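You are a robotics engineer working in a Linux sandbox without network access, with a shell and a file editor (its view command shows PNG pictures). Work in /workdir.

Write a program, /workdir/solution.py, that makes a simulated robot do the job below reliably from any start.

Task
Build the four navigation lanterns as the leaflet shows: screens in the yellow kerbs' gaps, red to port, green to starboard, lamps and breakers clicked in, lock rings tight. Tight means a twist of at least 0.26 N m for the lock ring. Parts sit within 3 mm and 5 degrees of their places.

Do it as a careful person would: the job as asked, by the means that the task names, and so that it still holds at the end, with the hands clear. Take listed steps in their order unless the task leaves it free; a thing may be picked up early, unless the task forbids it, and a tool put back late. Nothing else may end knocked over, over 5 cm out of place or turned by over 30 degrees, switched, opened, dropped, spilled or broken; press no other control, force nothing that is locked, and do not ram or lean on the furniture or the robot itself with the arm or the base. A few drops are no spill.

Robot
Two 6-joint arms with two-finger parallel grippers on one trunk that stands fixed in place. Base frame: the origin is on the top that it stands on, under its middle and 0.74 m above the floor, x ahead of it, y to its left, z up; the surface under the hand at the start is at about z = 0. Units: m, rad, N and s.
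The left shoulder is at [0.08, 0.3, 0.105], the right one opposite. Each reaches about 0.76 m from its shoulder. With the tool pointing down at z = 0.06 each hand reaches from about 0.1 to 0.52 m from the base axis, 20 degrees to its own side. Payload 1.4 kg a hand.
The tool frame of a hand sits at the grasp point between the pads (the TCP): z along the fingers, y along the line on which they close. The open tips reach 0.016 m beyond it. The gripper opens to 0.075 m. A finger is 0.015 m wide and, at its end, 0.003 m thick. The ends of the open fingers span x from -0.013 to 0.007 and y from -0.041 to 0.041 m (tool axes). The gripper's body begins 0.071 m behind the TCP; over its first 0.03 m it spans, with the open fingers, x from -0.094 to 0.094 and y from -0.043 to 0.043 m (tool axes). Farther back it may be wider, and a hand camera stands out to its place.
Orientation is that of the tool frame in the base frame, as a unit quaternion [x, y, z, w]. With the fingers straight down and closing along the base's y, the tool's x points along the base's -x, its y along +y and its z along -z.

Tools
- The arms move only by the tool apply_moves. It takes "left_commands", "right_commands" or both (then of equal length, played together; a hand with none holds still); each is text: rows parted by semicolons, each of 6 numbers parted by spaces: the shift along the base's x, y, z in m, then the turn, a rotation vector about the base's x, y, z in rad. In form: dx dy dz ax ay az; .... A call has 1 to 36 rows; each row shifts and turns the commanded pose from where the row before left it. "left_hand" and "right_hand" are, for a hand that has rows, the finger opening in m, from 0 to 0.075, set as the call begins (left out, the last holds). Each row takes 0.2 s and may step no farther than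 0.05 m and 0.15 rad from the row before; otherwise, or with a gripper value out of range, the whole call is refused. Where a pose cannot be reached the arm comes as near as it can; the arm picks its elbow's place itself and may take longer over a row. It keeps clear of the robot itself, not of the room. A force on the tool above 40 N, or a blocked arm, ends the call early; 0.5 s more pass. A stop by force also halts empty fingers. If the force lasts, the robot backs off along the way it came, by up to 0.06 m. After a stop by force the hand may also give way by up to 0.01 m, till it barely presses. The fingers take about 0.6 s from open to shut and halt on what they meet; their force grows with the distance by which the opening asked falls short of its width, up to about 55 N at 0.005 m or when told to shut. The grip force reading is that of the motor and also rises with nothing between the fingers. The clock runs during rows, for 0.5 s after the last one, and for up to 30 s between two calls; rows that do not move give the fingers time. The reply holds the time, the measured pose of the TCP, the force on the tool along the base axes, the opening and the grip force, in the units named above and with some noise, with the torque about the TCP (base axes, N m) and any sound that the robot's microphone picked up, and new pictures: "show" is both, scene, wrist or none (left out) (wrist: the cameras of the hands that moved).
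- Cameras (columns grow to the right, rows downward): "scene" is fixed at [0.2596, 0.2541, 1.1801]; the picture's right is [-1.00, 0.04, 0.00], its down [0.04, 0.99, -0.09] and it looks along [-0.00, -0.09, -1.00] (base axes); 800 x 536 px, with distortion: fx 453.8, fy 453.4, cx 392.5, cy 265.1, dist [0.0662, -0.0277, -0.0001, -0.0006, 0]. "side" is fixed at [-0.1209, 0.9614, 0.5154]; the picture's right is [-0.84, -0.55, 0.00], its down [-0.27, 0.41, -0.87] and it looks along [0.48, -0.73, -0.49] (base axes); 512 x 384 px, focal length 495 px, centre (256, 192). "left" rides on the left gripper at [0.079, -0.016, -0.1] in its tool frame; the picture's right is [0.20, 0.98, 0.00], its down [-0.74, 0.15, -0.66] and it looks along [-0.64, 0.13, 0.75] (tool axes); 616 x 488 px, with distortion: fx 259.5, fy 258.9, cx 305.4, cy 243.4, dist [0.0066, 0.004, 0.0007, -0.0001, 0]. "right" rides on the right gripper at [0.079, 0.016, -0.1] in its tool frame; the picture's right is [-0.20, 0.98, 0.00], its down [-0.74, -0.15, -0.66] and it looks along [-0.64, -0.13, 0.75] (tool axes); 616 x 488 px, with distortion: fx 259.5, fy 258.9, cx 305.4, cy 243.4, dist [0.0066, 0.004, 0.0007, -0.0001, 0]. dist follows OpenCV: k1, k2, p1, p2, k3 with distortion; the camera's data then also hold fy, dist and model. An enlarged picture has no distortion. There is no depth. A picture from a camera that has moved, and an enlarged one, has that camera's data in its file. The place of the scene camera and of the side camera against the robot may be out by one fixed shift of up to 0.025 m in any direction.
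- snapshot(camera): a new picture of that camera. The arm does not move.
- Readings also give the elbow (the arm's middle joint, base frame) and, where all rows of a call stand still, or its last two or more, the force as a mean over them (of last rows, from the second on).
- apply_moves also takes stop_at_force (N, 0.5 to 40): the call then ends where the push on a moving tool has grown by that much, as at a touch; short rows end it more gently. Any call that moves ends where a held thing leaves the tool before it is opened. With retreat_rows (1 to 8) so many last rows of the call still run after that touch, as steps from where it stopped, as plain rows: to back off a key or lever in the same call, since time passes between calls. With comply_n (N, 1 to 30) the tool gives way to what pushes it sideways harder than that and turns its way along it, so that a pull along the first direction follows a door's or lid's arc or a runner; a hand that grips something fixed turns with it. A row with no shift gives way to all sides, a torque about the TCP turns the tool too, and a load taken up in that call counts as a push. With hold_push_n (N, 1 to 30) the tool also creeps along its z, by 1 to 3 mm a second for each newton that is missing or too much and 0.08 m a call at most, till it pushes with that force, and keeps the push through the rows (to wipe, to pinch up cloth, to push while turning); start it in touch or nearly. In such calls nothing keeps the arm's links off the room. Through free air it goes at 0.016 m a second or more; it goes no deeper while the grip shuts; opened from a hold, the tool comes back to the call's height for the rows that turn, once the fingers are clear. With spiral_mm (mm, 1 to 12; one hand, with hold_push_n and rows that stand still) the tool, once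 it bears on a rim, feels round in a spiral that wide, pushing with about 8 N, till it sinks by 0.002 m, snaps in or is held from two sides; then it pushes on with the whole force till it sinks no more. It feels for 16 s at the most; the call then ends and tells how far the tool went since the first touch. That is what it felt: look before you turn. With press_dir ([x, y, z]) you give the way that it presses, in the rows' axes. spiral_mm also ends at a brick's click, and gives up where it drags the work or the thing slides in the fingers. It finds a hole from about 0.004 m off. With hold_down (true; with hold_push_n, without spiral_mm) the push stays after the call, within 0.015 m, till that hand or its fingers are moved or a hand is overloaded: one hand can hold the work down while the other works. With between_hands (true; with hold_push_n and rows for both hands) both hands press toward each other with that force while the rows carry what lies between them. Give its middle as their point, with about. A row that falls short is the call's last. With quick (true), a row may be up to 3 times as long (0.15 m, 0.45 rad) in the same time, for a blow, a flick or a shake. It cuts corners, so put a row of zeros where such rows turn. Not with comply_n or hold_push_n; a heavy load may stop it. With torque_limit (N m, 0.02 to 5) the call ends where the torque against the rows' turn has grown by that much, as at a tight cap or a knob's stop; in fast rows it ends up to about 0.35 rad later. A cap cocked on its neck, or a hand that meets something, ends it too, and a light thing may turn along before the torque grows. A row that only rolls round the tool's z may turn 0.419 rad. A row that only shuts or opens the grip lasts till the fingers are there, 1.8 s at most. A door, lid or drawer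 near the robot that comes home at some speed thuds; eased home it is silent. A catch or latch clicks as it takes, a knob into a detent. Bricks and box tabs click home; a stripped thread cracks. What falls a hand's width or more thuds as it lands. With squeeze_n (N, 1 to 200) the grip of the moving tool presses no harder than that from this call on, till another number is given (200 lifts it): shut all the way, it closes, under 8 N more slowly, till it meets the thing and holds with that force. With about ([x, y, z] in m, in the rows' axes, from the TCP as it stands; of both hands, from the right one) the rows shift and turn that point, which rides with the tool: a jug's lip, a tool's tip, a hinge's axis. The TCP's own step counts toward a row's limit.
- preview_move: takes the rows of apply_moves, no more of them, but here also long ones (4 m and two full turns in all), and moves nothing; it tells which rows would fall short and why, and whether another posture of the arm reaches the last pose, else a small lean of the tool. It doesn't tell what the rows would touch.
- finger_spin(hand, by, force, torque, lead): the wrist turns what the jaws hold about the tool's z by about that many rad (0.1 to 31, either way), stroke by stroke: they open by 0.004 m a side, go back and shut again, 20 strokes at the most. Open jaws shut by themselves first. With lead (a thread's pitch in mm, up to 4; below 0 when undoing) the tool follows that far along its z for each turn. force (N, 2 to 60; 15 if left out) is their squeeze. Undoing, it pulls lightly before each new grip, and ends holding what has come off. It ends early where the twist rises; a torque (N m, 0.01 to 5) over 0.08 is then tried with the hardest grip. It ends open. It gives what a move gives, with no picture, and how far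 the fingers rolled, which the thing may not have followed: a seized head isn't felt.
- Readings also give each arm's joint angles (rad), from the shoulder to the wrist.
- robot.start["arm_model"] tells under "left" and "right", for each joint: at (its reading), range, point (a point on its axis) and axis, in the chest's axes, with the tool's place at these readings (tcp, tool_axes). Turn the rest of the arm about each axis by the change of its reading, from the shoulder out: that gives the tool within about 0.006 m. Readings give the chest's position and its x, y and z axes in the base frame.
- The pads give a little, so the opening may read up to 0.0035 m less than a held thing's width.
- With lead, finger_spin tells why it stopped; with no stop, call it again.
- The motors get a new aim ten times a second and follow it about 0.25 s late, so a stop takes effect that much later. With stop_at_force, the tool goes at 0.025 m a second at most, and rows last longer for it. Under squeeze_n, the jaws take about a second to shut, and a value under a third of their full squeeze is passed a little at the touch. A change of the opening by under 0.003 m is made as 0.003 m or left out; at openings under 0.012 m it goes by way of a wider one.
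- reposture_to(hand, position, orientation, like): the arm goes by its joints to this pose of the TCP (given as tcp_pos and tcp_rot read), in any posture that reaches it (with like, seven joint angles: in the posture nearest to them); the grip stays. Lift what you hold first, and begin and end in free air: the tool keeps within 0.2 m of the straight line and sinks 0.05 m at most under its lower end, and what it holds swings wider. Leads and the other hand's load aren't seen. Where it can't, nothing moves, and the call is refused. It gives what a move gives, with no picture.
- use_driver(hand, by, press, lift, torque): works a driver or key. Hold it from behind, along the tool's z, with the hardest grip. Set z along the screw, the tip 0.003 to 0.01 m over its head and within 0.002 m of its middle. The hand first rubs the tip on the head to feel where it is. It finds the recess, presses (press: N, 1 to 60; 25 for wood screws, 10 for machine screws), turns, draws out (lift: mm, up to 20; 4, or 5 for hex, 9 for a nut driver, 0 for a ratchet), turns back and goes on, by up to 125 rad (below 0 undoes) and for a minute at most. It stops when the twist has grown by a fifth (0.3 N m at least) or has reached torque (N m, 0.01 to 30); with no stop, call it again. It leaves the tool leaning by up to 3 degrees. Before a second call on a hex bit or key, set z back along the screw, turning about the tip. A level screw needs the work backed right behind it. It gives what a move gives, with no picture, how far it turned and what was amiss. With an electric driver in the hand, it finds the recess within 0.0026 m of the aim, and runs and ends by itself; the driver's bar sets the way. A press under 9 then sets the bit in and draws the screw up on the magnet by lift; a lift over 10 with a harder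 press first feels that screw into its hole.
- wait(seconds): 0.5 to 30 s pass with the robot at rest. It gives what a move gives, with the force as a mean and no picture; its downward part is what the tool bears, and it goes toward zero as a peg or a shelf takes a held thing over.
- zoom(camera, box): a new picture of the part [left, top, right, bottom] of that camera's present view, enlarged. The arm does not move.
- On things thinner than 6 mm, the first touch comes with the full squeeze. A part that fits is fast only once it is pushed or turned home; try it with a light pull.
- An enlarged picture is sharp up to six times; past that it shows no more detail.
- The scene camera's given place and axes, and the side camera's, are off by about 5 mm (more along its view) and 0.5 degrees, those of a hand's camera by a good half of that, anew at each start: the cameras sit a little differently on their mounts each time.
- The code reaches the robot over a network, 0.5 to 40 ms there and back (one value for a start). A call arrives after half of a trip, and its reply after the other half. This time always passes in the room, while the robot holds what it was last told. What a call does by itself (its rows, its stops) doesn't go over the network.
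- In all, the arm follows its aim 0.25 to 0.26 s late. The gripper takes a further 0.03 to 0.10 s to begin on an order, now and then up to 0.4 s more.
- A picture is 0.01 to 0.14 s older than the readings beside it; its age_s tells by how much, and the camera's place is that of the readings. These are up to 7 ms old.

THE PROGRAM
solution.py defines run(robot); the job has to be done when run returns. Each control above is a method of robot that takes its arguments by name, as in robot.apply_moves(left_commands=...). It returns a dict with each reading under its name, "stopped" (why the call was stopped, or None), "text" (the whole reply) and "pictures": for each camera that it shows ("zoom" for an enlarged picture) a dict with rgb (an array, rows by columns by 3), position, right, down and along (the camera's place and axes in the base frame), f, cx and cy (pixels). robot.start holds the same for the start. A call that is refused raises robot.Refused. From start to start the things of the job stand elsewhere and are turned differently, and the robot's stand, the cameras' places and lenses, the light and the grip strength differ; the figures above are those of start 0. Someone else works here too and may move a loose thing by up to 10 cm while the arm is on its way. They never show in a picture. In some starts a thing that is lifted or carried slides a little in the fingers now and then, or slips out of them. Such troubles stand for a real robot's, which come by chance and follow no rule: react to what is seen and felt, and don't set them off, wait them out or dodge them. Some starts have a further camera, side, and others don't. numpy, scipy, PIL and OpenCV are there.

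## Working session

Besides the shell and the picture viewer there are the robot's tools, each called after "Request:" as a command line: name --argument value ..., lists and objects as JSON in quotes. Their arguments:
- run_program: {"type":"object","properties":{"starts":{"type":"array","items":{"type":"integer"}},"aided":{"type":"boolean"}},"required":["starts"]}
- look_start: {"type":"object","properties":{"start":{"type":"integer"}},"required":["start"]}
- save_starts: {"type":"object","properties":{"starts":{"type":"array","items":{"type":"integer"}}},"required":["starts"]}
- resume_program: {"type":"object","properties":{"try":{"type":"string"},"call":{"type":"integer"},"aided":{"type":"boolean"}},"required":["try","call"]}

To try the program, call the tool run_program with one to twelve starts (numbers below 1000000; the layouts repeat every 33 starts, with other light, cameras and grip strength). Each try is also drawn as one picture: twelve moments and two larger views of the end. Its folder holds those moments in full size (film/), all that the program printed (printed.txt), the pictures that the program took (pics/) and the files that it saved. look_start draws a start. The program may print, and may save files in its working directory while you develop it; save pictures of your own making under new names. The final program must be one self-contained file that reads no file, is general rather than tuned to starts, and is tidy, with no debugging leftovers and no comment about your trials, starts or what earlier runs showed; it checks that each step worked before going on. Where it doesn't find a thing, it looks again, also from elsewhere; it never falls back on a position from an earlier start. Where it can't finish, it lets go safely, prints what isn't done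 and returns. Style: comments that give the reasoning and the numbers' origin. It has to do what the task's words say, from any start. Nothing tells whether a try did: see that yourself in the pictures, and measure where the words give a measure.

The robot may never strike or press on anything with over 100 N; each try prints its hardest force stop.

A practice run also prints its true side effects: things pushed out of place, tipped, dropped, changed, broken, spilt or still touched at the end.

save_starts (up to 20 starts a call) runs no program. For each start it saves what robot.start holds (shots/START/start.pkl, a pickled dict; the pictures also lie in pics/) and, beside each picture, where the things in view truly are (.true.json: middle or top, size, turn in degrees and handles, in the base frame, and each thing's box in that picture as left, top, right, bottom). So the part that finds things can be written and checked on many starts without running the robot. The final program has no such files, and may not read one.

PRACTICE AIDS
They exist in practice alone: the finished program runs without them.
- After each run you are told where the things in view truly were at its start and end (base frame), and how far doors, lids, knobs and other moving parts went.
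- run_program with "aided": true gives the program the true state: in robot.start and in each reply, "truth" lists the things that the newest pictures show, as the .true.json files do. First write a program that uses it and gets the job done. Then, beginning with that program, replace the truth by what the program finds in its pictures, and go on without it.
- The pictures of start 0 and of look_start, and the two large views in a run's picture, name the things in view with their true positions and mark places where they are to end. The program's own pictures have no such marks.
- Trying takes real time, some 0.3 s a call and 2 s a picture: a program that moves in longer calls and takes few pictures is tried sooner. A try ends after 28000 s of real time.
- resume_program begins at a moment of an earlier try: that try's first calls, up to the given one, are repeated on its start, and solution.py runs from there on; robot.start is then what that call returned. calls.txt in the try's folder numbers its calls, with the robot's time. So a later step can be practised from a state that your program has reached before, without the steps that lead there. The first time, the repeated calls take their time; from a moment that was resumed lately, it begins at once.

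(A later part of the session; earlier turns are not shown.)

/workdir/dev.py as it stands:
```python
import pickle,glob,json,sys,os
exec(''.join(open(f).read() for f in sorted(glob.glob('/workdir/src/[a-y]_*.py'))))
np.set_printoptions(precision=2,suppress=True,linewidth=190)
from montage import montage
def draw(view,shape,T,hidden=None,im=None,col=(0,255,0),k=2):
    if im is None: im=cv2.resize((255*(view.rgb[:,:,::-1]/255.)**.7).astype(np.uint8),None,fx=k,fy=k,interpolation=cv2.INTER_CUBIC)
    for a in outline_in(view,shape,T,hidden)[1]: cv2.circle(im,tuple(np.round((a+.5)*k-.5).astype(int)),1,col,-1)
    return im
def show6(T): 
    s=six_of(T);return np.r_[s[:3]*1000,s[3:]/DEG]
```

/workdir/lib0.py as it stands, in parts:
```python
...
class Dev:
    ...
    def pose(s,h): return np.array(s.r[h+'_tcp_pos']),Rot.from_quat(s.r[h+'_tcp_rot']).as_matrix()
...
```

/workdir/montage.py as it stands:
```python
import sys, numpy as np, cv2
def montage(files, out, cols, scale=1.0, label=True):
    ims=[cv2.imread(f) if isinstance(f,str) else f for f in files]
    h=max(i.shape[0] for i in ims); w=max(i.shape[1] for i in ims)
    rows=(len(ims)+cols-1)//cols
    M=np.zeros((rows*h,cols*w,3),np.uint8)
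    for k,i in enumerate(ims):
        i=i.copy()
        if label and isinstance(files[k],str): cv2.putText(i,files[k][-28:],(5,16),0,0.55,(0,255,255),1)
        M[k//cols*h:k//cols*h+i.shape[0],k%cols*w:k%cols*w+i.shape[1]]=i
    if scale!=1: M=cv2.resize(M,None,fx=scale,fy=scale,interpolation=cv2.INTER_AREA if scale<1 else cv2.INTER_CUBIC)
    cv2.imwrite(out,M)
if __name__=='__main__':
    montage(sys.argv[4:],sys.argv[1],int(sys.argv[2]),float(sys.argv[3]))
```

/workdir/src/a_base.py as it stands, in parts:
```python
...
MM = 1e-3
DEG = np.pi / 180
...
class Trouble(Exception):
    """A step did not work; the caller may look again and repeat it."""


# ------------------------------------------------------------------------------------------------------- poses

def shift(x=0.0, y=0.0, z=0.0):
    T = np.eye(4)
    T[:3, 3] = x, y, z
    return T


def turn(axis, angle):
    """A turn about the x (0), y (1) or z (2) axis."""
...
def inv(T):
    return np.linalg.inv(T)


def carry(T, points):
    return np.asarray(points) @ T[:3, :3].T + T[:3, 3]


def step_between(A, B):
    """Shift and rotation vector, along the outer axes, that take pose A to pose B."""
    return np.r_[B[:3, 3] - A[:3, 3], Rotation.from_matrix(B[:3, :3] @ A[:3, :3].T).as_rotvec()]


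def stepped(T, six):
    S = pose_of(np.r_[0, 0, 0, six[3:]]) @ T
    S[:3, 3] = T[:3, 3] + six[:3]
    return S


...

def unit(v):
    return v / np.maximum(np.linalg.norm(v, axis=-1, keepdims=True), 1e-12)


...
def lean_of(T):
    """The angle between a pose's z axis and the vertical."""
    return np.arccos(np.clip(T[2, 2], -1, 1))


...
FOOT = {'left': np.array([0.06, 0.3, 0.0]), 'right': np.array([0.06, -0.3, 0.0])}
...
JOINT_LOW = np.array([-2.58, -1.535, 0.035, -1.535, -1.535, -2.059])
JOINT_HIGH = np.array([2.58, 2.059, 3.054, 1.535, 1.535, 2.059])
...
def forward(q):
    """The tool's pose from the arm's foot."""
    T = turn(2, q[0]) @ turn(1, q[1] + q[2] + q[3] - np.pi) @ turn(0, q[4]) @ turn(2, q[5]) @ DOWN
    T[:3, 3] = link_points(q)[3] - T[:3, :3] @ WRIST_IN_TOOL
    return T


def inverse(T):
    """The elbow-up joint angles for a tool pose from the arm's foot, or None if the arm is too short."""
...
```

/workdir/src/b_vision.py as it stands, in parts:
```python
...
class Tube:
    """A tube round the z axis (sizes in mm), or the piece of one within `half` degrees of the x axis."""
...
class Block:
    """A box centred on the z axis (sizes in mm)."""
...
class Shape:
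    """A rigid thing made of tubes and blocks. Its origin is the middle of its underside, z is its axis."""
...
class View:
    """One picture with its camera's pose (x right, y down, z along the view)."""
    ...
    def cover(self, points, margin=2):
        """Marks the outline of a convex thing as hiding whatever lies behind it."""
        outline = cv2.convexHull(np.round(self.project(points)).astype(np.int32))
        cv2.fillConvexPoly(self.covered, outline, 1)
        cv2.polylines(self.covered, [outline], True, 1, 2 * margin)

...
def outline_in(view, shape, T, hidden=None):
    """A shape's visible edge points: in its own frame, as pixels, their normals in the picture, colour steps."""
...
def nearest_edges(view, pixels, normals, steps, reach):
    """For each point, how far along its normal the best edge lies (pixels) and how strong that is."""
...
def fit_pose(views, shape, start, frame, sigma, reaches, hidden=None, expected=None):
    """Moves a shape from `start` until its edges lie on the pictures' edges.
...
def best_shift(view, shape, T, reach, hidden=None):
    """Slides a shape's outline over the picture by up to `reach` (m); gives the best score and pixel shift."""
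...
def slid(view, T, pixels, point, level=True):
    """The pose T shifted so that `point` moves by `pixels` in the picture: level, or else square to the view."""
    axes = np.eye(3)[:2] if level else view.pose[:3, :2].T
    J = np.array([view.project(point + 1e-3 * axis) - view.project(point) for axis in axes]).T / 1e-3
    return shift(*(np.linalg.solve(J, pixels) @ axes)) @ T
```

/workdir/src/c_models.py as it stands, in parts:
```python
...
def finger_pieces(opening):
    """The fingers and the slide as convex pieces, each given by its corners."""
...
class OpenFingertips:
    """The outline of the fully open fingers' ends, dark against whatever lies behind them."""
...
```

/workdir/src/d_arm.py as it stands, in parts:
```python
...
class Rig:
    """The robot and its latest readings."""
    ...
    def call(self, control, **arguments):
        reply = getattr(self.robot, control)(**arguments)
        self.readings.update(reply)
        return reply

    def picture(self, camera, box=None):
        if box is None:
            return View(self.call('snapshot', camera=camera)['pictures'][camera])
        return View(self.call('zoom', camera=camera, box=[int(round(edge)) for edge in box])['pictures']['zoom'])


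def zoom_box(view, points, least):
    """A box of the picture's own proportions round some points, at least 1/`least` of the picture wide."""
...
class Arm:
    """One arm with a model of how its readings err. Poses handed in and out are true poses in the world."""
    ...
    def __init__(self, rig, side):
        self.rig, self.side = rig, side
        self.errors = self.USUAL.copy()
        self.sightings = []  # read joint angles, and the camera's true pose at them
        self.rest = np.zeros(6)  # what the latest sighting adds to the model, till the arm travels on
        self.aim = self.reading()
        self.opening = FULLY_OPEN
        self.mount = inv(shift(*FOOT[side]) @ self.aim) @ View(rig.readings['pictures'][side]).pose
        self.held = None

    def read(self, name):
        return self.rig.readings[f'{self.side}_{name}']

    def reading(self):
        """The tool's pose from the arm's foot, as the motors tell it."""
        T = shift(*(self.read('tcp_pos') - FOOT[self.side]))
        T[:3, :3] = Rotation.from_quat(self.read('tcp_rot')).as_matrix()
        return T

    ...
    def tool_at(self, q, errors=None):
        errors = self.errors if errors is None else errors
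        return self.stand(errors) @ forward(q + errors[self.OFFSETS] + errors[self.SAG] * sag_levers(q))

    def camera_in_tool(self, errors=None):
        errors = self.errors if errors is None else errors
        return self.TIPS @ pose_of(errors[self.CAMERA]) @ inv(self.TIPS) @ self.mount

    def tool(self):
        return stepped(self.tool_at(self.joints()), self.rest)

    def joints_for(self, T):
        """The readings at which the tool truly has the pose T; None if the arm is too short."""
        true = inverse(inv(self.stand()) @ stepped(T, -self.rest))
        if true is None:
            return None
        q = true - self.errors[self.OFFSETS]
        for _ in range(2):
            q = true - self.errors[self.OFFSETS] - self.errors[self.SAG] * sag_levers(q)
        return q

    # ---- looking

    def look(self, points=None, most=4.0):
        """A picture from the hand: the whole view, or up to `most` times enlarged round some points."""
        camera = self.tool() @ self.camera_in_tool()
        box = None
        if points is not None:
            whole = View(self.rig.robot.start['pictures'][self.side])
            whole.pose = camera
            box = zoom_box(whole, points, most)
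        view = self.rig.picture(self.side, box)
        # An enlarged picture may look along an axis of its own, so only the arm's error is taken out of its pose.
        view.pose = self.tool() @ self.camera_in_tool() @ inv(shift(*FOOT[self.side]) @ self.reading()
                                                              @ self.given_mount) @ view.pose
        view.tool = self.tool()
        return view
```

```bash
cd /workdir && python3 - <<'E'
s=open('src/d_arm.py').read()
s=s[:s.index('    # ---- looking')]
s=s.replace("""        self.aim = self.reading()
        self.opening = FULLY_OPEN
        self.mount = inv(shift(*FOOT[side]) @ self.aim) @ View(rig.readings['pictures'][side]).pose
        self.held = None
""","""        self.aim = self.reading()  # the commanded pose
        self.lead = np.zeros(6)  # how far the joints' aims have to lie beyond their goals, against friction
        self.opening = FULLY_OPEN
        self.held = None  # a Hold
        self.whole_view = View(rig.readings['pictures'][side])
        self.given_mount = inv(shift(*FOOT[side]) @ self.aim) @ self.whole_view.pose
        self.mount = self.given_mount
""")
s+='''    # ---- looking

    def look(self, points=None, most=4.0):
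        """A picture from the hand: the whole view, or up to `most` times enlarged round some points."""
        box = None
        if points is not None:
            self.whole_view.pose = self.tool() @ self.camera_in_tool()
            box = zoom_box(self.whole_view, points, most)
        view = self.rig.picture(self.side, box)
        view.joints = inverse(shift(*-FOOT[self.side]) @ view.pose @ inv(self.given_mount))
        view.opening = self.read('gripper_width')
        self.place_view(view)
        return view

    def place_view(self, view):
        view.tool = stepped(self.tool_at(view.joints), self.rest)
        view.pose = view.tool @ self.camera_in_tool()

    def cover_hand(self, view, with_load=True):
        for piece in finger_pieces(view.opening):
            view.cover(carry(view.tool, piece), 3)
        if self.held and with_load:
            view.cover(carry(view.tool @ self.held.pose, self.held.shape.hull), 5)

    def find_fingertips(self, views):
        """Corrects the camera's place on the hand from pictures of the open fingers."""
        tips = OpenFingertips()
        for view in views:
            view.pose, view.covered = self.mount, np.zeros_like(view.covered)
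        _, pixels = max((best_shift(view, tips, np.eye(4), 9 * MM) for view in views), key=lambda found: found[0])
        fit = fit_pose(views, tips, slid(views[0], np.eye(4), pixels, PAD, level=False), self.TIPS,
                       [5 * MM] * 3 + [0.2 * DEG] * 3, np.array([3, 2, 1, 0.5, 0.5]) * MM, expected=np.eye(4))
        if fit.support > 0.45:
            self.mount = inv(fit.pose) @ self.mount
        return fit.support > 0.45

    def learn(self, view, camera):
        """Refits the model with the camera's true pose at a picture."""
        self.sightings.append((view.joints, camera))
        ahead = shift(z=0.15)  # the bar is about this far from the camera; there the fits are good to 0.4 mm
        scale = np.r_[[0.4 * MM] * 3, [0.2 * DEG] * 3]

        def misfit(x):
            errors = self.USUAL + x * self.SPREAD
            eye = self.camera_in_tool(errors) @ ahead
            return np.concatenate([step_between(self.tool_at(q, errors) @ eye, seen @ ahead) / scale
                                   for q, seen in self.sightings] + [x])

        x = least_squares(misfit, (self.errors - self.USUAL) / self.SPREAD, loss='soft_l1', f_scale=2, max_nfev=8).x
        self.errors = self.USUAL + x * self.SPREAD
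        self.take_sighting(view, camera)

    def take_sighting(self, view, camera):
        self.rest = step_between(self.tool_at(view.joints), camera @ inv(self.camera_in_tool()))
        self.place_view(view)

    # ---- moving

    def send(self, aims, pause=0, opening=None, **options):
        """Commands a path of poses, then `pause` rows at rest. Gives the replies' text."""
        rows, text = [], ''
        for aim in aims:
            step = step_between(self.aim, aim)
            count = 1 + int(max(np.linalg.norm(step[:3]) / self.ROW_SHIFT, np.linalg.norm(step[3:]) / self.ROW_TURN))
            rows += [step / count] * count
            self.aim = aim
        rows += [np.zeros(6)] * pause
        if opening is not None:
            self.opening = options[f'{self.side}_hand'] = float(np.clip(opening, 0, FULLY_OPEN))
        for first in range(0, len(rows), 36):
            options[f'{self.side}_commands'] = ';'.join(' '.join(f'{value:.6f}' for value in row)
                                                        for row in rows[first:first + 36])
            reply = self.rig.call('apply_moves', **options)
            text += reply['text']
            if reply['stopped'] or 'out of reach' in reply['text']:
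                self.aim, self.lead = self.reading(), np.zeros(6)
                raise Stopped(f'the {self.side} arm stopped: {reply["stopped"] or "out of reach"}')
        return text

    def aim_for(self, T):
        q = self.joints_for(T)
        if q is None:
            raise Trouble(f'the {self.side} arm does not reach that far')
        return forward(np.clip(q + self.lead, JOINT_LOW - 0.02, JOINT_HIGH + 0.02))

    def follow(self, poses, **options):
        """One row, or more if it is far, to each pose."""
        return self.send([self.aim_for(T) for T in poses], **options)

    def swing(self, goals, **options):
        """Goes straight in the joints' space through some sets of joint angles."""
        self.rest, self.lead = np.zeros(6), np.zeros(6)
        path = [inverse(self.aim)]
        for goal in goals:
            path += list(np.linspace(path[-1], goal, 2 + int(joint_distance(path[-1], goal) / 0.13))[1:])
        return self.send([forward(q) for q in path[1:]], **options)
'''
open('src/d_arm.py','w').write(s)
s=open('src/a_base.py').read()
s=s.replace('''# ------------------------------------------------------------------------------------------------------- poses
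''','''class Stopped(Trouble):
    """A move ended early."""


# ------------------------------------------------------------------------------------------------------- poses
''').replace('''repeat it."""


''','''repeat it."""


''')
s=s.replace('''def unit(v):''','''def line_between(A, B, pace):
    """Poses from A (left out) to B, `pace` metres apart; a turn counts by its arc 0.15 m from the axis."""
    step = step_between(A, B)
    count = 1 + int(max(np.linalg.norm(step[:3]), 0.15 * np.linalg.norm(step[3:])) / pace)
    return [stepped(A, step * (k + 1) / count) for k in range(count)]


def unit(v):''')
s+='''

def joint_distance(a, b):
    """A bound (rad) on how far the tool turns between two postures, or on a third of its way in metres."""
    change = b - a
    return max(np.linalg.norm([change[0], change[1:4].sum(), change[4], change[5]]), 1.5 * np.abs(change[:3]).max())
'''
open('src/a_base.py','w').write(s)
E
cat > t5.py <<'E'
from dev import *
L5=pickle.load(open('runs/005_start0/log.pkl','rb'))
L6=pickle.load(open('runs/006_start0/log.pkl','rb'))
class R: start=pickle.load(open('shots/0/start.pkl','rb'))
rig=Rig(R);BAR=shift(.3344,.0484,0);bar=Bar()
def view_of(arm,l):
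    view=View(l['pic']);view.joints=inverse(shift(*-FOOT[arm.side])@view.pose@inv(arm.given_mount));view.opening=.075;arm.place_view(view);return view
import time
arms={}
for h in FOOT:
    a=arms[h]=Arm(rig,h)
    ls=[l for l in L5 if l['cam']==h and l['pic']['f']<270]
    print(a.find_fingertips([view_of(a,l) for l in ls[:6]]))
    for k,l in enumerate(ls):
        a.rest[:]=0
        v=view_of(a,l);a.cover_hand(v);T=BAR;t=time.time()
        if k<4:
            s,px=best_shift(v,bar,BAR,.025);T=slid(v,BAR,px,carry(v.tool,[0,0,.06]))
        f=fit_pose([v],bar,T,v.tool,[.015]*3+[4*DEG]*3,np.array([8,5,3,2,1,1])*MM,expected=BAR)
        cam=BAR@inv(f.pose)@v.pose;e=step_between(v.tool,cam@inv(a.camera_in_tool()))
        if f.support>.6:a.learn(v,cam)
        if k<12 or k%4==0: print(k,round(f.support,2),f.count,np.r_[e[:3]/MM,e[3:]/DEG],'rest',np.r_[a.rest[:3]/MM,a.rest[3:]/DEG],round(time.time()-t,2))
    e=a.errors;print(e[:6]/DEG,e[6:12],e[12:15]/MM,e[15:18]/DEG,e[18:21]/MM,e[21:]/DEG);a.rest[:]=0
V=[view_of(arms[l['cam']],l) for l in L6 if l['tag']=='part']
pickle.dump(V,open('tmp/partviews.pkl','wb'))
E
python3 t5.py
```

```text
True
0 0.86 767 [ 5.18  6.69  8.11  0.17  2.13 -0.02] rest [ 0.21  1.92  0.14 -0.04  0.45 -0.04] 0.08
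1 0.86 405 [-2.31 -0.67 -2.13 -0.08  0.34 -0.24] rest [-0.01 -0.4  -0.04 -0.05 -0.11 -0.08] 0.11
2 0.94 653 [-1.96  1.81  0.13  0.24 -0.13  0.31] rest [-0.34  0.21  0.12  0.12 -0.09  0.21] 0.14
3 0.92 531 [-2.15  0.32 -1.35  0.68 -0.13 -0.07] rest [-0.61 -0.18 -0.06  0.21 -0.1  -0.01] 0.16
4 0.9 775 [-0.11 -0.93 -0.35  0.13 -0.25 -0.32] rest [-0.08 -0.52 -0.17  0.1  -0.16 -0.27] 0.12
5 0.88 392 [ 0.1  -1.5  -0.16 -0.12  0.41 -0.15] rest [-0.   -0.7  -0.05  0.    0.15 -0.12] 0.15
6 0.9 467 [-0.43 -0.1   0.77  0.15  0.1  -0.07] rest [-0.26 -0.06  0.49  0.12  0.07 -0.06] 0.14
7 0.92 683 [ 0.78  0.59  0.6  -0.06  0.03  0.08] rest [ 0.62  0.46  0.49 -0.04  0.03  0.07] 0.16
8 0.86 556 [ 1.05  0.62 -0.45  0.04 -0.16  0.09] rest [ 0.7   0.32 -0.29  0.01 -0.11  0.07] 0.21
9 0.89 415 [-0.15 -0.58  0.28  0.2   0.21 -0.14] rest [-0.11 -0.37  0.18  0.13  0.13 -0.13] 0.19
10 0.96 235 [ 1.28  0.29  0.05 -0.01  0.33 -0.21] rest [ 0.5   0.03 -0.01  0.01  0.17 -0.18] 0.25
11 0.91 702 [ 0.5   1.16  0.23 -0.    0.05  0.2 ] rest [ 0.44  0.97  0.2  -0.01  0.04  0.19] 0.22
12 0.84 664 [-0.38 -0.38 -0.04 -0.11  0.05 -0.12] rest [-0.29 -0.25 -0.06 -0.08  0.03 -0.11] 0.24
16 0.9 644 [-0.04 -0.23  0.11  0.08  0.08 -0.36] rest [-0.   -0.18  0.1   0.07  0.07 -0.34] 0.3
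20 0.92 524 [-1.07 -1.03  0.23 -0.03 -0.14 -0.1 ] rest [-0.95 -0.87  0.19 -0.02 -0.13 -0.1 ] 0.36
24 0.89 590 [-0.69 -0.72  0.03 -0.04  0.21 -0.16] rest [-0.6  -0.63  0.02 -0.04  0.18 -0.15] 0.43
28 0.82 449 [-0.72 -0.61 -0.12 -0.03 -0.31 -0.06] rest [-0.66 -0.54 -0.12 -0.02 -0.3  -0.06] 0.6
[ 0.26 -0.65 -0.93  4.98 -1.2  -0.56] [ 0.    0.03  0.04  0.2   0.29 -0.  ] [ 21.    -1.09 -10.31] [ 0.19 -1.22  0.26] [-0.19 -0.16 -0.29] [ 0.29 -0.16  0.25]
True
0 0.93 200 [ 0.87  0.96  6.5   0.97 -2.99 -1.22] rest [-0.1   0.01 -0.09 -0.07 -0.1  -0.02] 0.06
1 0.95 754 [ 0.67 -0.78 -0.96 -0.21 -0.25  0.  ] rest [-0.02 -0.11 -0.07 -0.03 -0.07  0.01] 0.1
2 0.88 644 [-3.1   0.69 -1.13 -0.21  0.54  0.06] rest [-0.92  0.24 -0.49 -0.05  0.04  0.07] 0.12
3 0.88 629 [-0.2   1.28  0.07 -0.07 -0.39  0.38] rest [-0.03  0.57 -0.05 -0.04 -0.21  0.3 ] 0.15
4 0.92 390 [-0.17  0.72  0.12  0.32 -0.08  0.22] rest [-0.21  0.32  0.02  0.17 -0.03  0.14] 0.13
5 0.91 547 [ 0.76 -0.84 -0.19 -0.01  0.02 -0.28] rest [ 0.45 -0.49 -0.12  0.    0.01 -0.21] 0.2
6 0.94 624 [-0.79  0.11  0.13 -0.09 -0.12  0.16] rest [-0.53  0.09  0.12 -0.07 -0.09  0.13] 0.2
7 0.93 456 [ 1.28 -0.49  0.52  0.13 -0.03 -0.08] rest [ 0.54 -0.31  0.18  0.08 -0.   -0.07] 0.23
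8 0.86 411 [-0.29 -0.04 -0.28  0.01 -0.03  0.1 ] rest [-0.17 -0.01 -0.21  0.01 -0.02  0.08] 0.17
9 0.91 490 [-0.54 -0.71 -0.24 -0.04 -0.38 -0.28] rest [-0.4  -0.38 -0.08 -0.01 -0.27 -0.25] 0.31
10 0.91 569 [ 0.11  0.93 -0.03  0.09 -0.13  0.14] rest [-0.08  0.62 -0.05  0.05 -0.07  0.12] 0.2
11 0.89 676 [ 0.19 -0.13 -0.06  0.04 -0.01 -0.17] rest [ 0.13 -0.09 -0.04  0.03 -0.01 -0.15] 0.23
12 0.93 544 [-1.46  0.56  0.5  -0.1   0.01  0.1 ] rest [-1.17  0.46  0.4  -0.11  0.    0.09] 0.23
16 0.79 470 [-0.08  0.43 -0.04 -0.06  0.26  0.15] rest [-0.05  0.36 -0.03 -0.06  0.23  0.14] 0.3
20 0.9 646 [-0.26  0.15 -0.13  0.02  0.04 -0.19] rest [-0.21  0.11 -0.1   0.02  0.03 -0.18] 0.36
24 0.91 199 [-0.58  1.16  0.14 -0.01 -0.03  0.19] rest [-0.5   0.96  0.13 -0.04 -0.02  0.17] 0.43
28 0.97 288 [-0.3   1.76 -0.2   0.2  -0.27  0.09] rest [-0.26  1.59 -0.17  0.18 -0.26  0.08] 0.61
[-0.02 -0.59  0.26 -1.2   0.49 -0.97] [0.   0.03 0.01 0.17 0.16 0.  ] [-1.54 -2.14 -3.09] [-0.23 -1.32 -0.03] [-1.03 -0.07  0.01] [-0.04 -0.3   0.13]
```

```bash
cd /workdir && python3 errm.py | grep -A1 -E "^off" ; cat > t6.py <<'E'
from dev import *
V=pickle.load(open('tmp/partviews.pkl','rb'))
tr=json.load(open('shots/0/pics/000_scene.true.json'))['things']
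for t in tr: print(t['name'],t['centre'],t.get('size'),t.get('turn'),t.get('turn_deg'))
print(tr[0])
E
python3 t6.py
```

```text
off [ 0.45 -0.27  0.12  4.18 -1.09 -0.69] cam [ 1.58  0.72 -6.71] [ 0.33 -0.15  0.  ] base [18.48  0.17 -8.91] [ 0.42 -0.4   0.  ] flex [0. 0. 0. 0. 0. 0.] 
 rms [0.47 0.78 0.46 0.2  0.15 0.16]
off [ 0.46 -1.18 -1.84  4.79 -0.84 -0.69] cam [ 1.61  0.69 -3.54] [ 0.4  -0.04  0.  ] base [18.84 -1.43 -8.88] [ 0.15 -0.29  0.01] flex [0.   0.09 0.33 1.1  1.4  1.09] 
 rms [0.42 0.66 0.37 0.14 0.12 0.16]
--
off [-0.05  0.34  0.44 -1.74  0.35 -0.79] cam [-1.49 -2.27 -1.15] [ 0.14 -0.26  0.09] base [-4.01 -3.06 -2.24] [-0.21 -0.82 -0.01] flex [0. 0. 0. 0. 0. 0.] 
 rms [0.59 0.7  0.36 0.21 0.13 0.16]
off [ 0.03 -1.08  0.35 -1.13  0.18 -0.85] cam [-1.64 -2.26  0.99] [ 0.11 -0.22  0.09] base [-2.63 -1.59 -4.04] [-0.15 -0.67 -0.01] flex [0.   0.09 0.   0.8  0.77 2.19] 
 rms [0.52 0.58 0.4  0.14 0.11 0.15]
wide light screen [0.436, 0.162, 0.018] [0.026, 0.034, 0.036] None None
red lantern lens [0.078, -0.13, 0.025] [0.048, 0.048, 0.05] None None
narrow light screen [0.336, 0.421, 0.018] [0.012, 0.031, 0.036] None None
clear lantern lens [0.168, -0.327, 0.025] [0.048, 0.048, 0.05] None None
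medium light screen [0.452, 0.262, 0.018] [0.023, 0.034, 0.036] None None
clear lantern lens [0.426, -0.107, 0.025] [0.048, 0.048, 0.05] None None
wide light screen [0.536, 0.557, 0.018] [0.026, 0.034, 0.036] None None
green lantern lens [0.535, -0.146, 0.025] [0.048, 0.048, 0.05] None None
lantern lamp [0.424, 0.316, 0.009] [0.018, 0.018, 0.042] None None
lock ring [0.148, 0.157, 0.007] [0.058, 0.058, 0.014] None None
three amp blade breaker [0.291, -0.354, 0.022] [0.02, 0.008, 0.034] None None
lantern lamp [0.517, 0.427, 0.009] [0.018, 0.018, 0.042] None None
lock ring [0.224, 0.564, 0.007] [0.058, 0.058, 0.014] None None
ten amp blade breaker [0.317, -0.268, 0.022] [0.02, 0.008, 0.034] None None
lantern lamp [0.34, 0.369, 0.009] [0.018, 0.018, 0.042] None None
lock ring [0.395, 0.541, 0.007] [0.058, 0.058, 0.014] None None
{'name': 'wide light screen', 'centre': [0.436, 0.162, 0.018], 'size': [0.026, 0.034, 0.036], 'yaw': -22.0, 'tilt': 0, 'foot_top_z': [0.0, 0.036], 'box': [315, 271, 330, 285]}
```

```bash
cd /workdir && cat > t6.py <<'E'
from dev import *
V=pickle.load(open('tmp/partviews.pkl','rb'))
tr=json.load(open('shots/0/pics/000_scene.true.json'))['things']
print([(t['name'],t['yaw'],t['tilt']) for t in tr])
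G=[(WIDE_SCREEN,(.436,.162),[0,1,2]),(NARROW_SCREEN,(.336,.421),[3,4,5]),(LAMP,(.34,.369),[6,7,8]),(RING,(.395,.541),[9,10,11]),(MEDIUM_SCREEN,(.452,.262),[12,13,14]),(LENS,(.426,-.107),[15,16,17]),(BREAKER,(.317,-.268),[18,19,20]),(LENS,(.535,-.146),[21])]
ims=[];out=[]
for sh,xy,idx in G:
  for i in idx:
    v=V[i];best=None
    for yaw in np.arange(0,360,15)*DEG if sh not in(RING,LENS) else [0]:
        T=shift(*xy,.005 if sh is BREAKER else 0)@turn(2,yaw)
        if sh is LAMP: T=T@shift(z=.009)@turn(1,np.pi/2)@shift(z=-.021)
        s,px=best_shift(v,sh,T,.008)
        if best is None or s>best[0]: best=(s,slid(v,T,px,T[:3,3]))
    T=best[1];fr=shift(*carry(T,[0,0,sh.height/2]))
    f=fit_pose([v],sh,T,fr,[.006]*3+[.3*DEG,.3*DEG,10*DEG],np.array([3,2,1,.7,.5,.5])*MM)
    print(i,round(best[0],2),round(f.support,2),(carry(f.pose,[0,0,sh.height/2])-[*xy,0])/MM,show6(f.pose)[3:]);ims.append(draw(v,sh,f.pose,k=1));out.append(f.pose)
montage(ims,'tmp/a.png',4,.75);pickle.dump(out,open('tmp/partposes.pkl','wb'))
E
python3 t6.py
```

```text
[('wide light screen', -22.0, 0), ('red lantern lens', -29.0, 0), ('narrow light screen', 101.0, 0), ('clear lantern lens', -142.0, 0), ('medium light screen', -5.0, 0), ('clear lantern lens', 179.0, 0), ('wide light screen', -36.0, 0), ('green lantern lens', -108.0, 0), ('lantern lamp', -1.0, 90), ('lock ring', -25.0, 0), ('three amp blade breaker', -107.0, 0), ('lantern lamp', -28.0, 90), ('lock ring', 78.0, 0), ('ten amp blade breaker', -107.0, 0), ('lantern lamp', -29.0, 90), ('lock ring', 125.0, 0)]
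0 0.56 0.8 [-3.45 -1.25 16.16] [  0.16   0.22 -22.11]
1 0.62 0.95 [-2.72  0.16 17.81] [ -0.13  -0.27 -21.97]
2 0.63 0.97 [-3.35 -1.22 17.85] [  0.3   -0.26 -21.68]
3 0.58 0.49 [-3.08  5.15 14.76] [ -0.02  -0.05 -75.4 ]
4 0.52 0.45 [-0.63  0.35 19.13] [  0.14  -0.13 -78.08]
5 0.47 0.41 [-0.97  0.41 17.28] [  0.37  -0.03 -78.43]
6 0.65 0.8 [-0.4  -3.21  6.63] [-111.14   28.52  111.15]
7 0.68 0.64 [0.4  1.18 4.03] [-111.15   28.67  110.98]
8 0.63 0.69 [ 2.91 -6.4   4.06] [-111.43   28.11  111.43]
9 0.62 0.76 [-0.39 -1.42  5.83] [-0.24  0.18 -0.22]
10 0.65 0.74 [-0.31 -1.54  6.47] [-0.22 -0.36  0.28]
11 0.59 0.71 [ 0.44 -2.16  7.58] [ 0.45  0.31 -0.08]
12 0.6 0.82 [-4.87 -2.64 17.05] [ 0.18  0.18 -4.51]
13 0.57 0.97 [-4.81 -1.74 17.95] [-0.17 -0.24 -4.83]
14 0.57 0.97 [-4.54 -2.09 18.06] [ 0.28 -0.29 -4.5 ]
15 0.66 0.73 [-0.43 -0.3  25.13] [ 0.04 -0.65  0.01]
16 0.65 0.78 [ 0.61 -0.15 25.56] [ 0.44 -0.26  0.03]
17 0.67 0.78 [ 0.3  -0.17 25.26] [-0.48 -0.64  0.01]
18 0.58 0.64 [ 1.95 -1.4  19.18] [ -0.06   0.02 165.42]
19 0.69 0.85 [ 0.39 -2.01 22.44] [ -0.11  -0.06 -15.46]
20 0.56 0.56 [ 1.47 -2.33 19.96] [  0.17  -0.07 165.8 ]
21 0.64 0.75 [-0.45  0.46 25.72] [-0.02 -0.6  -0.01]
```

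View /workdir/tmp/a.png

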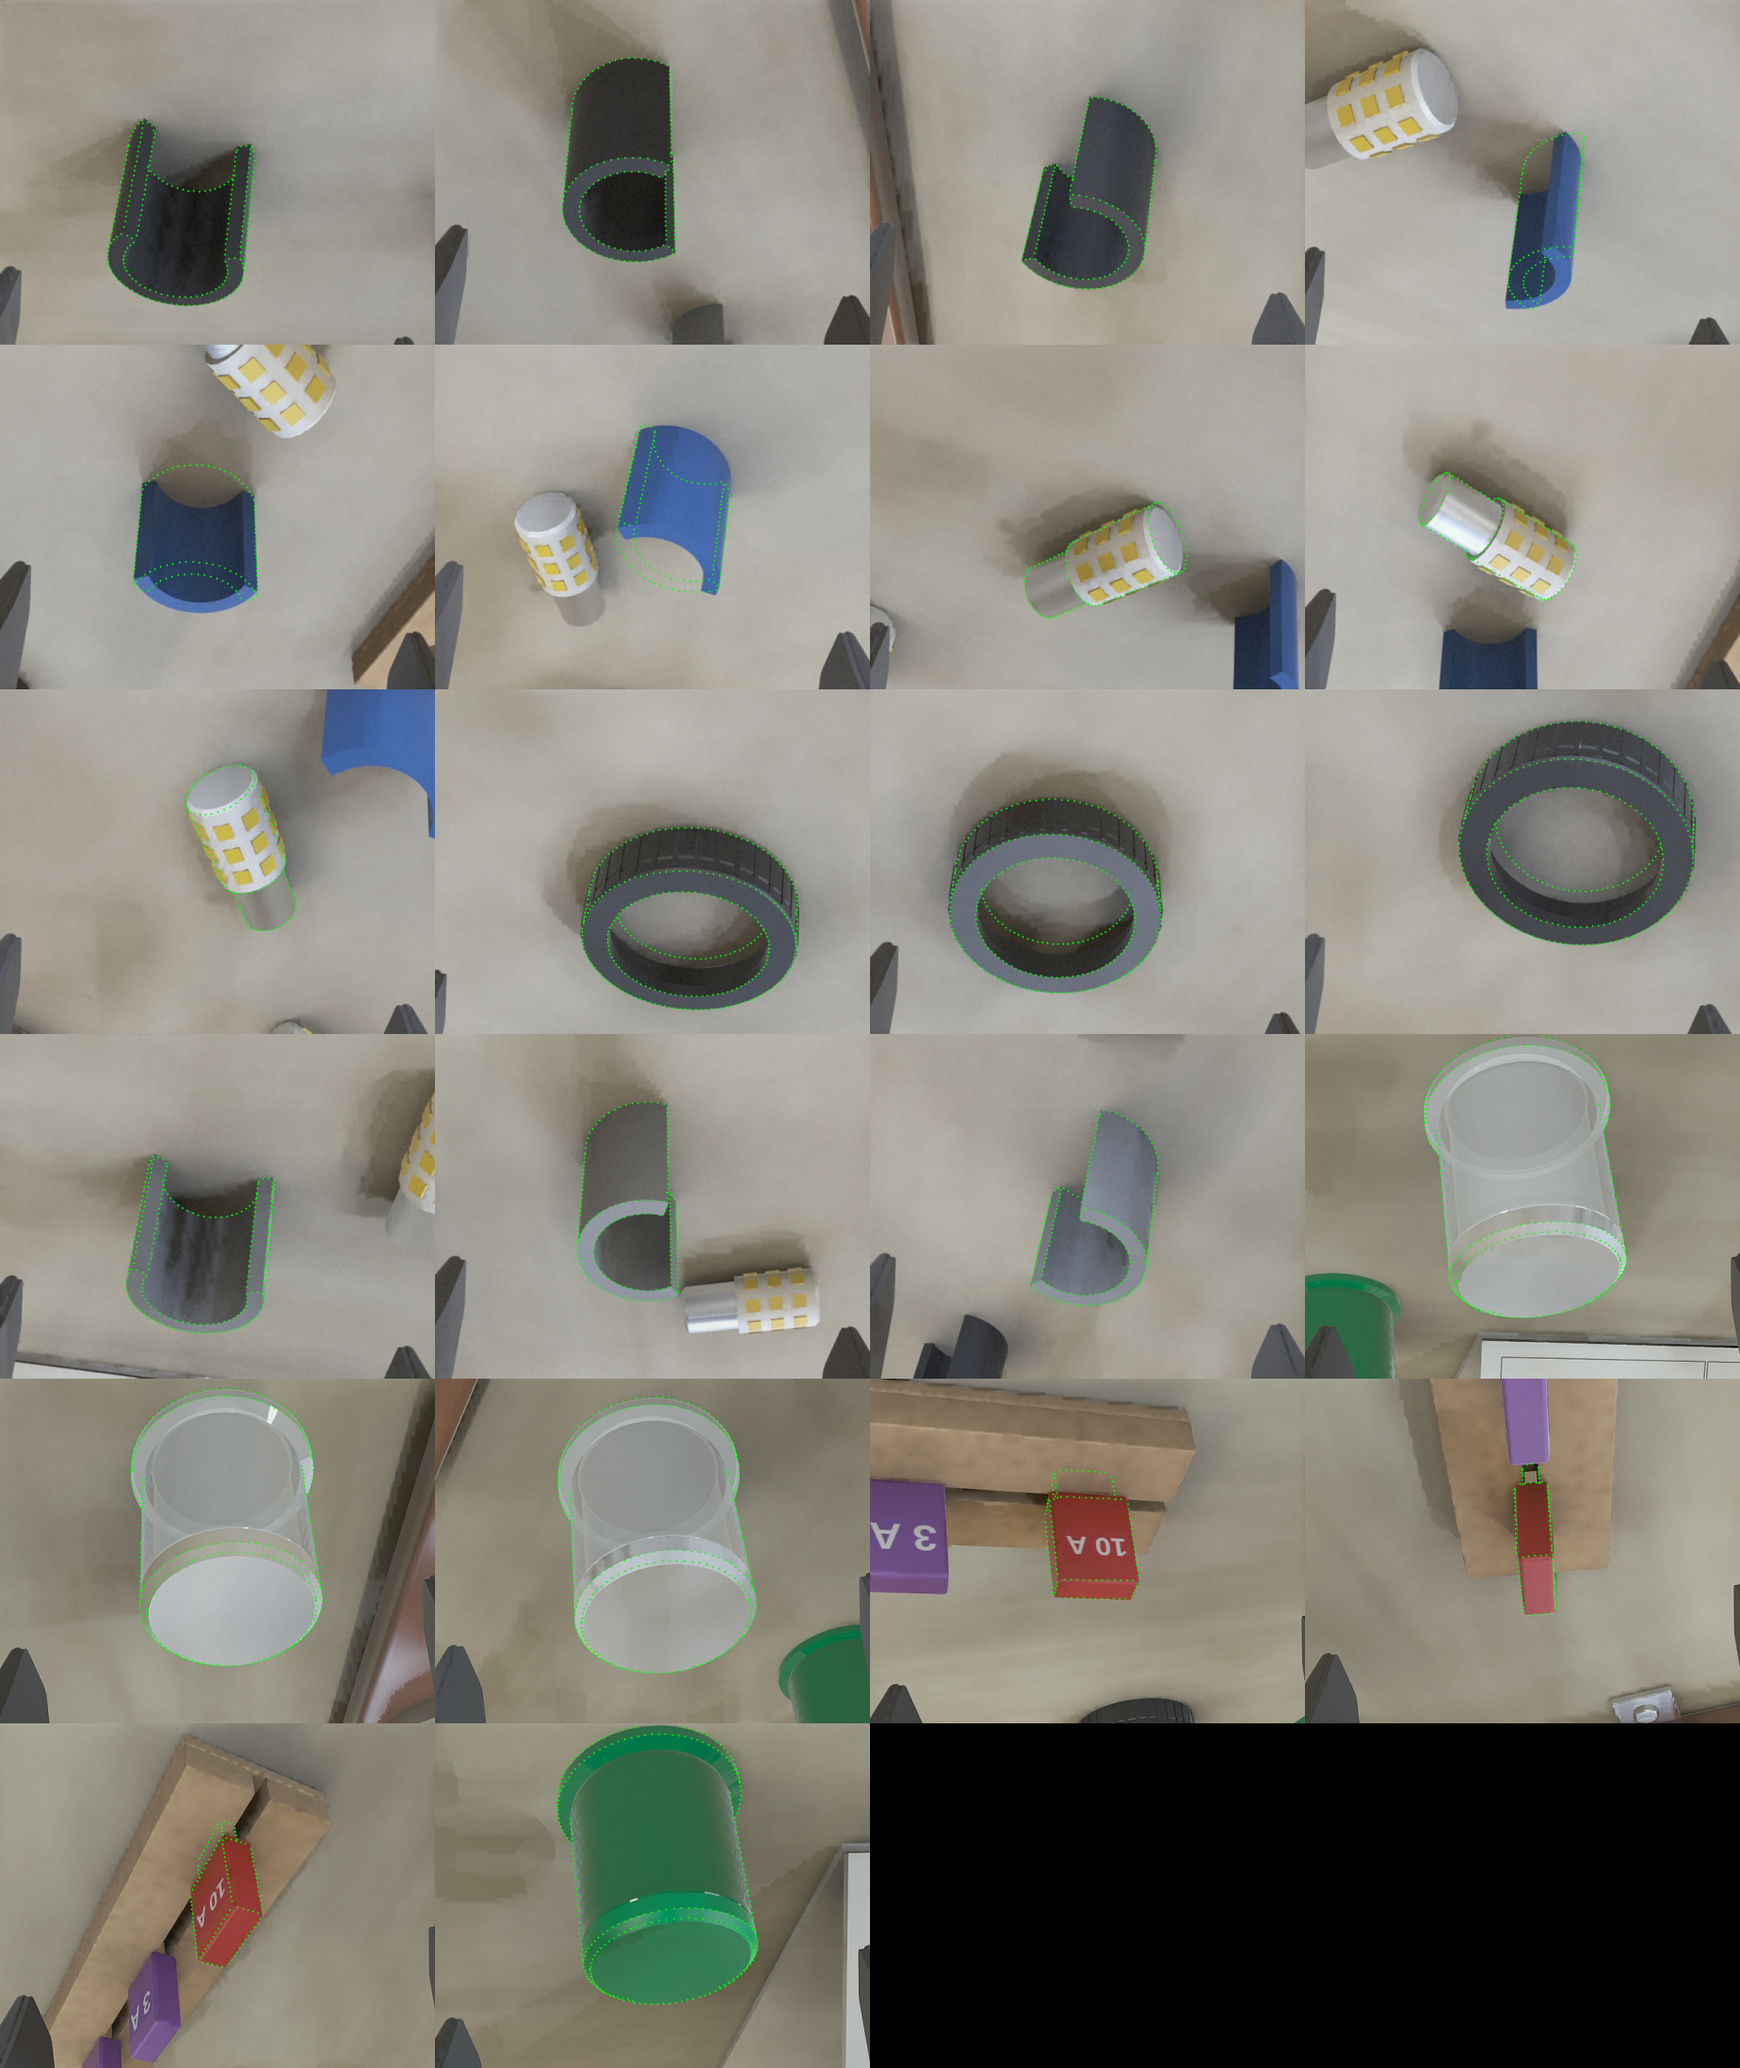

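```bash
cd /workdir && cat > t7.py <<'E'
from dev import *
V=pickle.load(open('tmp/partviews.pkl','rb'));PP=pickle.load(open('tmp/partposes.pkl','rb'))
for i in (3,4,5): PP[i]=shift(.336,.421)@turn(2,101*DEG)@shift(-.011);s,px=best_shift(V[i],NARROW_SCREEN,PP[i],.006);PP[i]=slid(V[i],PP[i],px,PP[i][:3,3])
def score(sh,idx,keep=False,tilt=.3):
    o=[]
    for i in idx:
        T=PP[i];f=fit_pose([V[i]],sh,T,shift(*carry(T,[0,0,sh.height/2])),[.006]*3+[tilt*DEG,tilt*DEG,10*DEG],np.array([1,.6,.4]if not keep else [2,1,.6,.4])*MM)
        P,px,n,st=outline_in(V[i],sh,f.pose);g,s=nearest_edges(V[i],px,n,st,5);o.append(np.mean(np.clip((s-1.5)/3,0,1)/(1+g*g)))
        if keep: PP[i]=f.pose;print('  ',i,round(f.support,2),carry(f.pose,[0,0,sh.height/2])/MM,round(lean_of(f.pose)/DEG,1));ims.append(draw(V[i],sh,f.pose,k=1))
    return np.mean(o)
ims=[]
def opt(mk,x,idx,tilt=.3):
    x=np.array(x,float);b=score(mk(*x),idx,tilt=tilt)
    for st in (1,.5,.25,.25,.12):
        for k in range(len(x)):
            for d in (-st,st):
                for _ in range(4):
                    y=x.copy();y[k]+=d;s=score(mk(*y),idx,tilt=tilt)
                    if s<=b:break
                    x,b=y,s
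    print(x,round(b,3));score(mk(*x),idx,True,tilt)
score(NARROW_SCREEN,[3,4,5],True);ims=[]
opt(lambda a,b,h:Shape(Tube(a,b,0,36,half=h)),[13,17,67.5],[3,4,5])
opt(lambda a,b,h:Shape(Tube(a,b,0,36,half=h)),[13,17,123.75],[1,2]);ims=ims[:1]
opt(lambda a,b,c,d,e:Shape(Tube(0,a,0,b,rims='b'),Tube(0,c,b,d),Tube(0,e,d,42,rims='t')),[7.3,16,8.75,40.5,7.5],[6,7,8],3)
opt(lambda a,b,c,d:Shape(Tube(a,d,0,b,rims='b'),Tube(c,d,b,14,rims='t')),[25,11,22,28.7],[9,10,11])
opt(lambda a,b,c,d,e:Shape(Tube(0,24,0,a),Tube(0,b,a,c,rims='t'),Tube(0,d,c,50,rims='t')),[3,21,48,19.5,0],[15,16,17,21])
opt(lambda a,b:Shape(Block(b,20,a,34)),[12,8],[18,19,20])
montage([i[60:460,100:560] for i in ims],'tmp/a.png',5,.75)
E
python3 t7.py
```

```text
   3 0.99 [337.39 407.75  16.33] 0.1
   4 0.9 [338.06 408.05  16.99] 0.4
   5 0.9 [338.66 407.01  17.49] 0.3
[13.   16.88 67.12] 0.887
   3 0.99 [336.52 407.21  17.06] 0.1
   4 0.91 [338.34 407.14  17.9 ] 0.4
   5 0.9 [338.21 407.5   18.18] 0.4
[ 13.    17.   123.25] 0.918
   1 0.95 [433.1  161.96  18.08] 0.3
   2 0.97 [432.59 161.14  18.15] 0.5
[ 7.3  16.    8.75 40.25  5.25] 0.632
   6 0.77 [335.91 364.6    9.85] 88.7
   7 0.78 [340.36 366.16   8.93] 91.3
   8 0.67 [338.89 367.85  10.96] 88.8
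[26.12 10.75 21.5  28.33] 0.713
   9 0.87 [392.65 537.55   8.15] 0.1
   10 0.83 [396.1  536.63   9.86] 0.5
   11 0.84 [393.25 540.12  10.52] 0.6
[ 2.75 21.   48.   19.    0.  ] 0.855
   15 0.94 [ 425.4  -107.37   25.59] 0.5
   16 0.95 [ 426.62 -107.3    26.08] 0.4
   17 0.93 [ 426.2  -107.03   25.8 ] 0.6
   21 0.94 [ 534.38 -145.58   26.18] 0.4
[11.38  8.  ] 0.678
   18 0.77 [ 319.44 -269.39   18.9 ] 0.1
   19 0.92 [ 317.97 -268.09   20.82] 0.2
   20 0.56 [ 318.06 -269.06   21.18] 0.2
```

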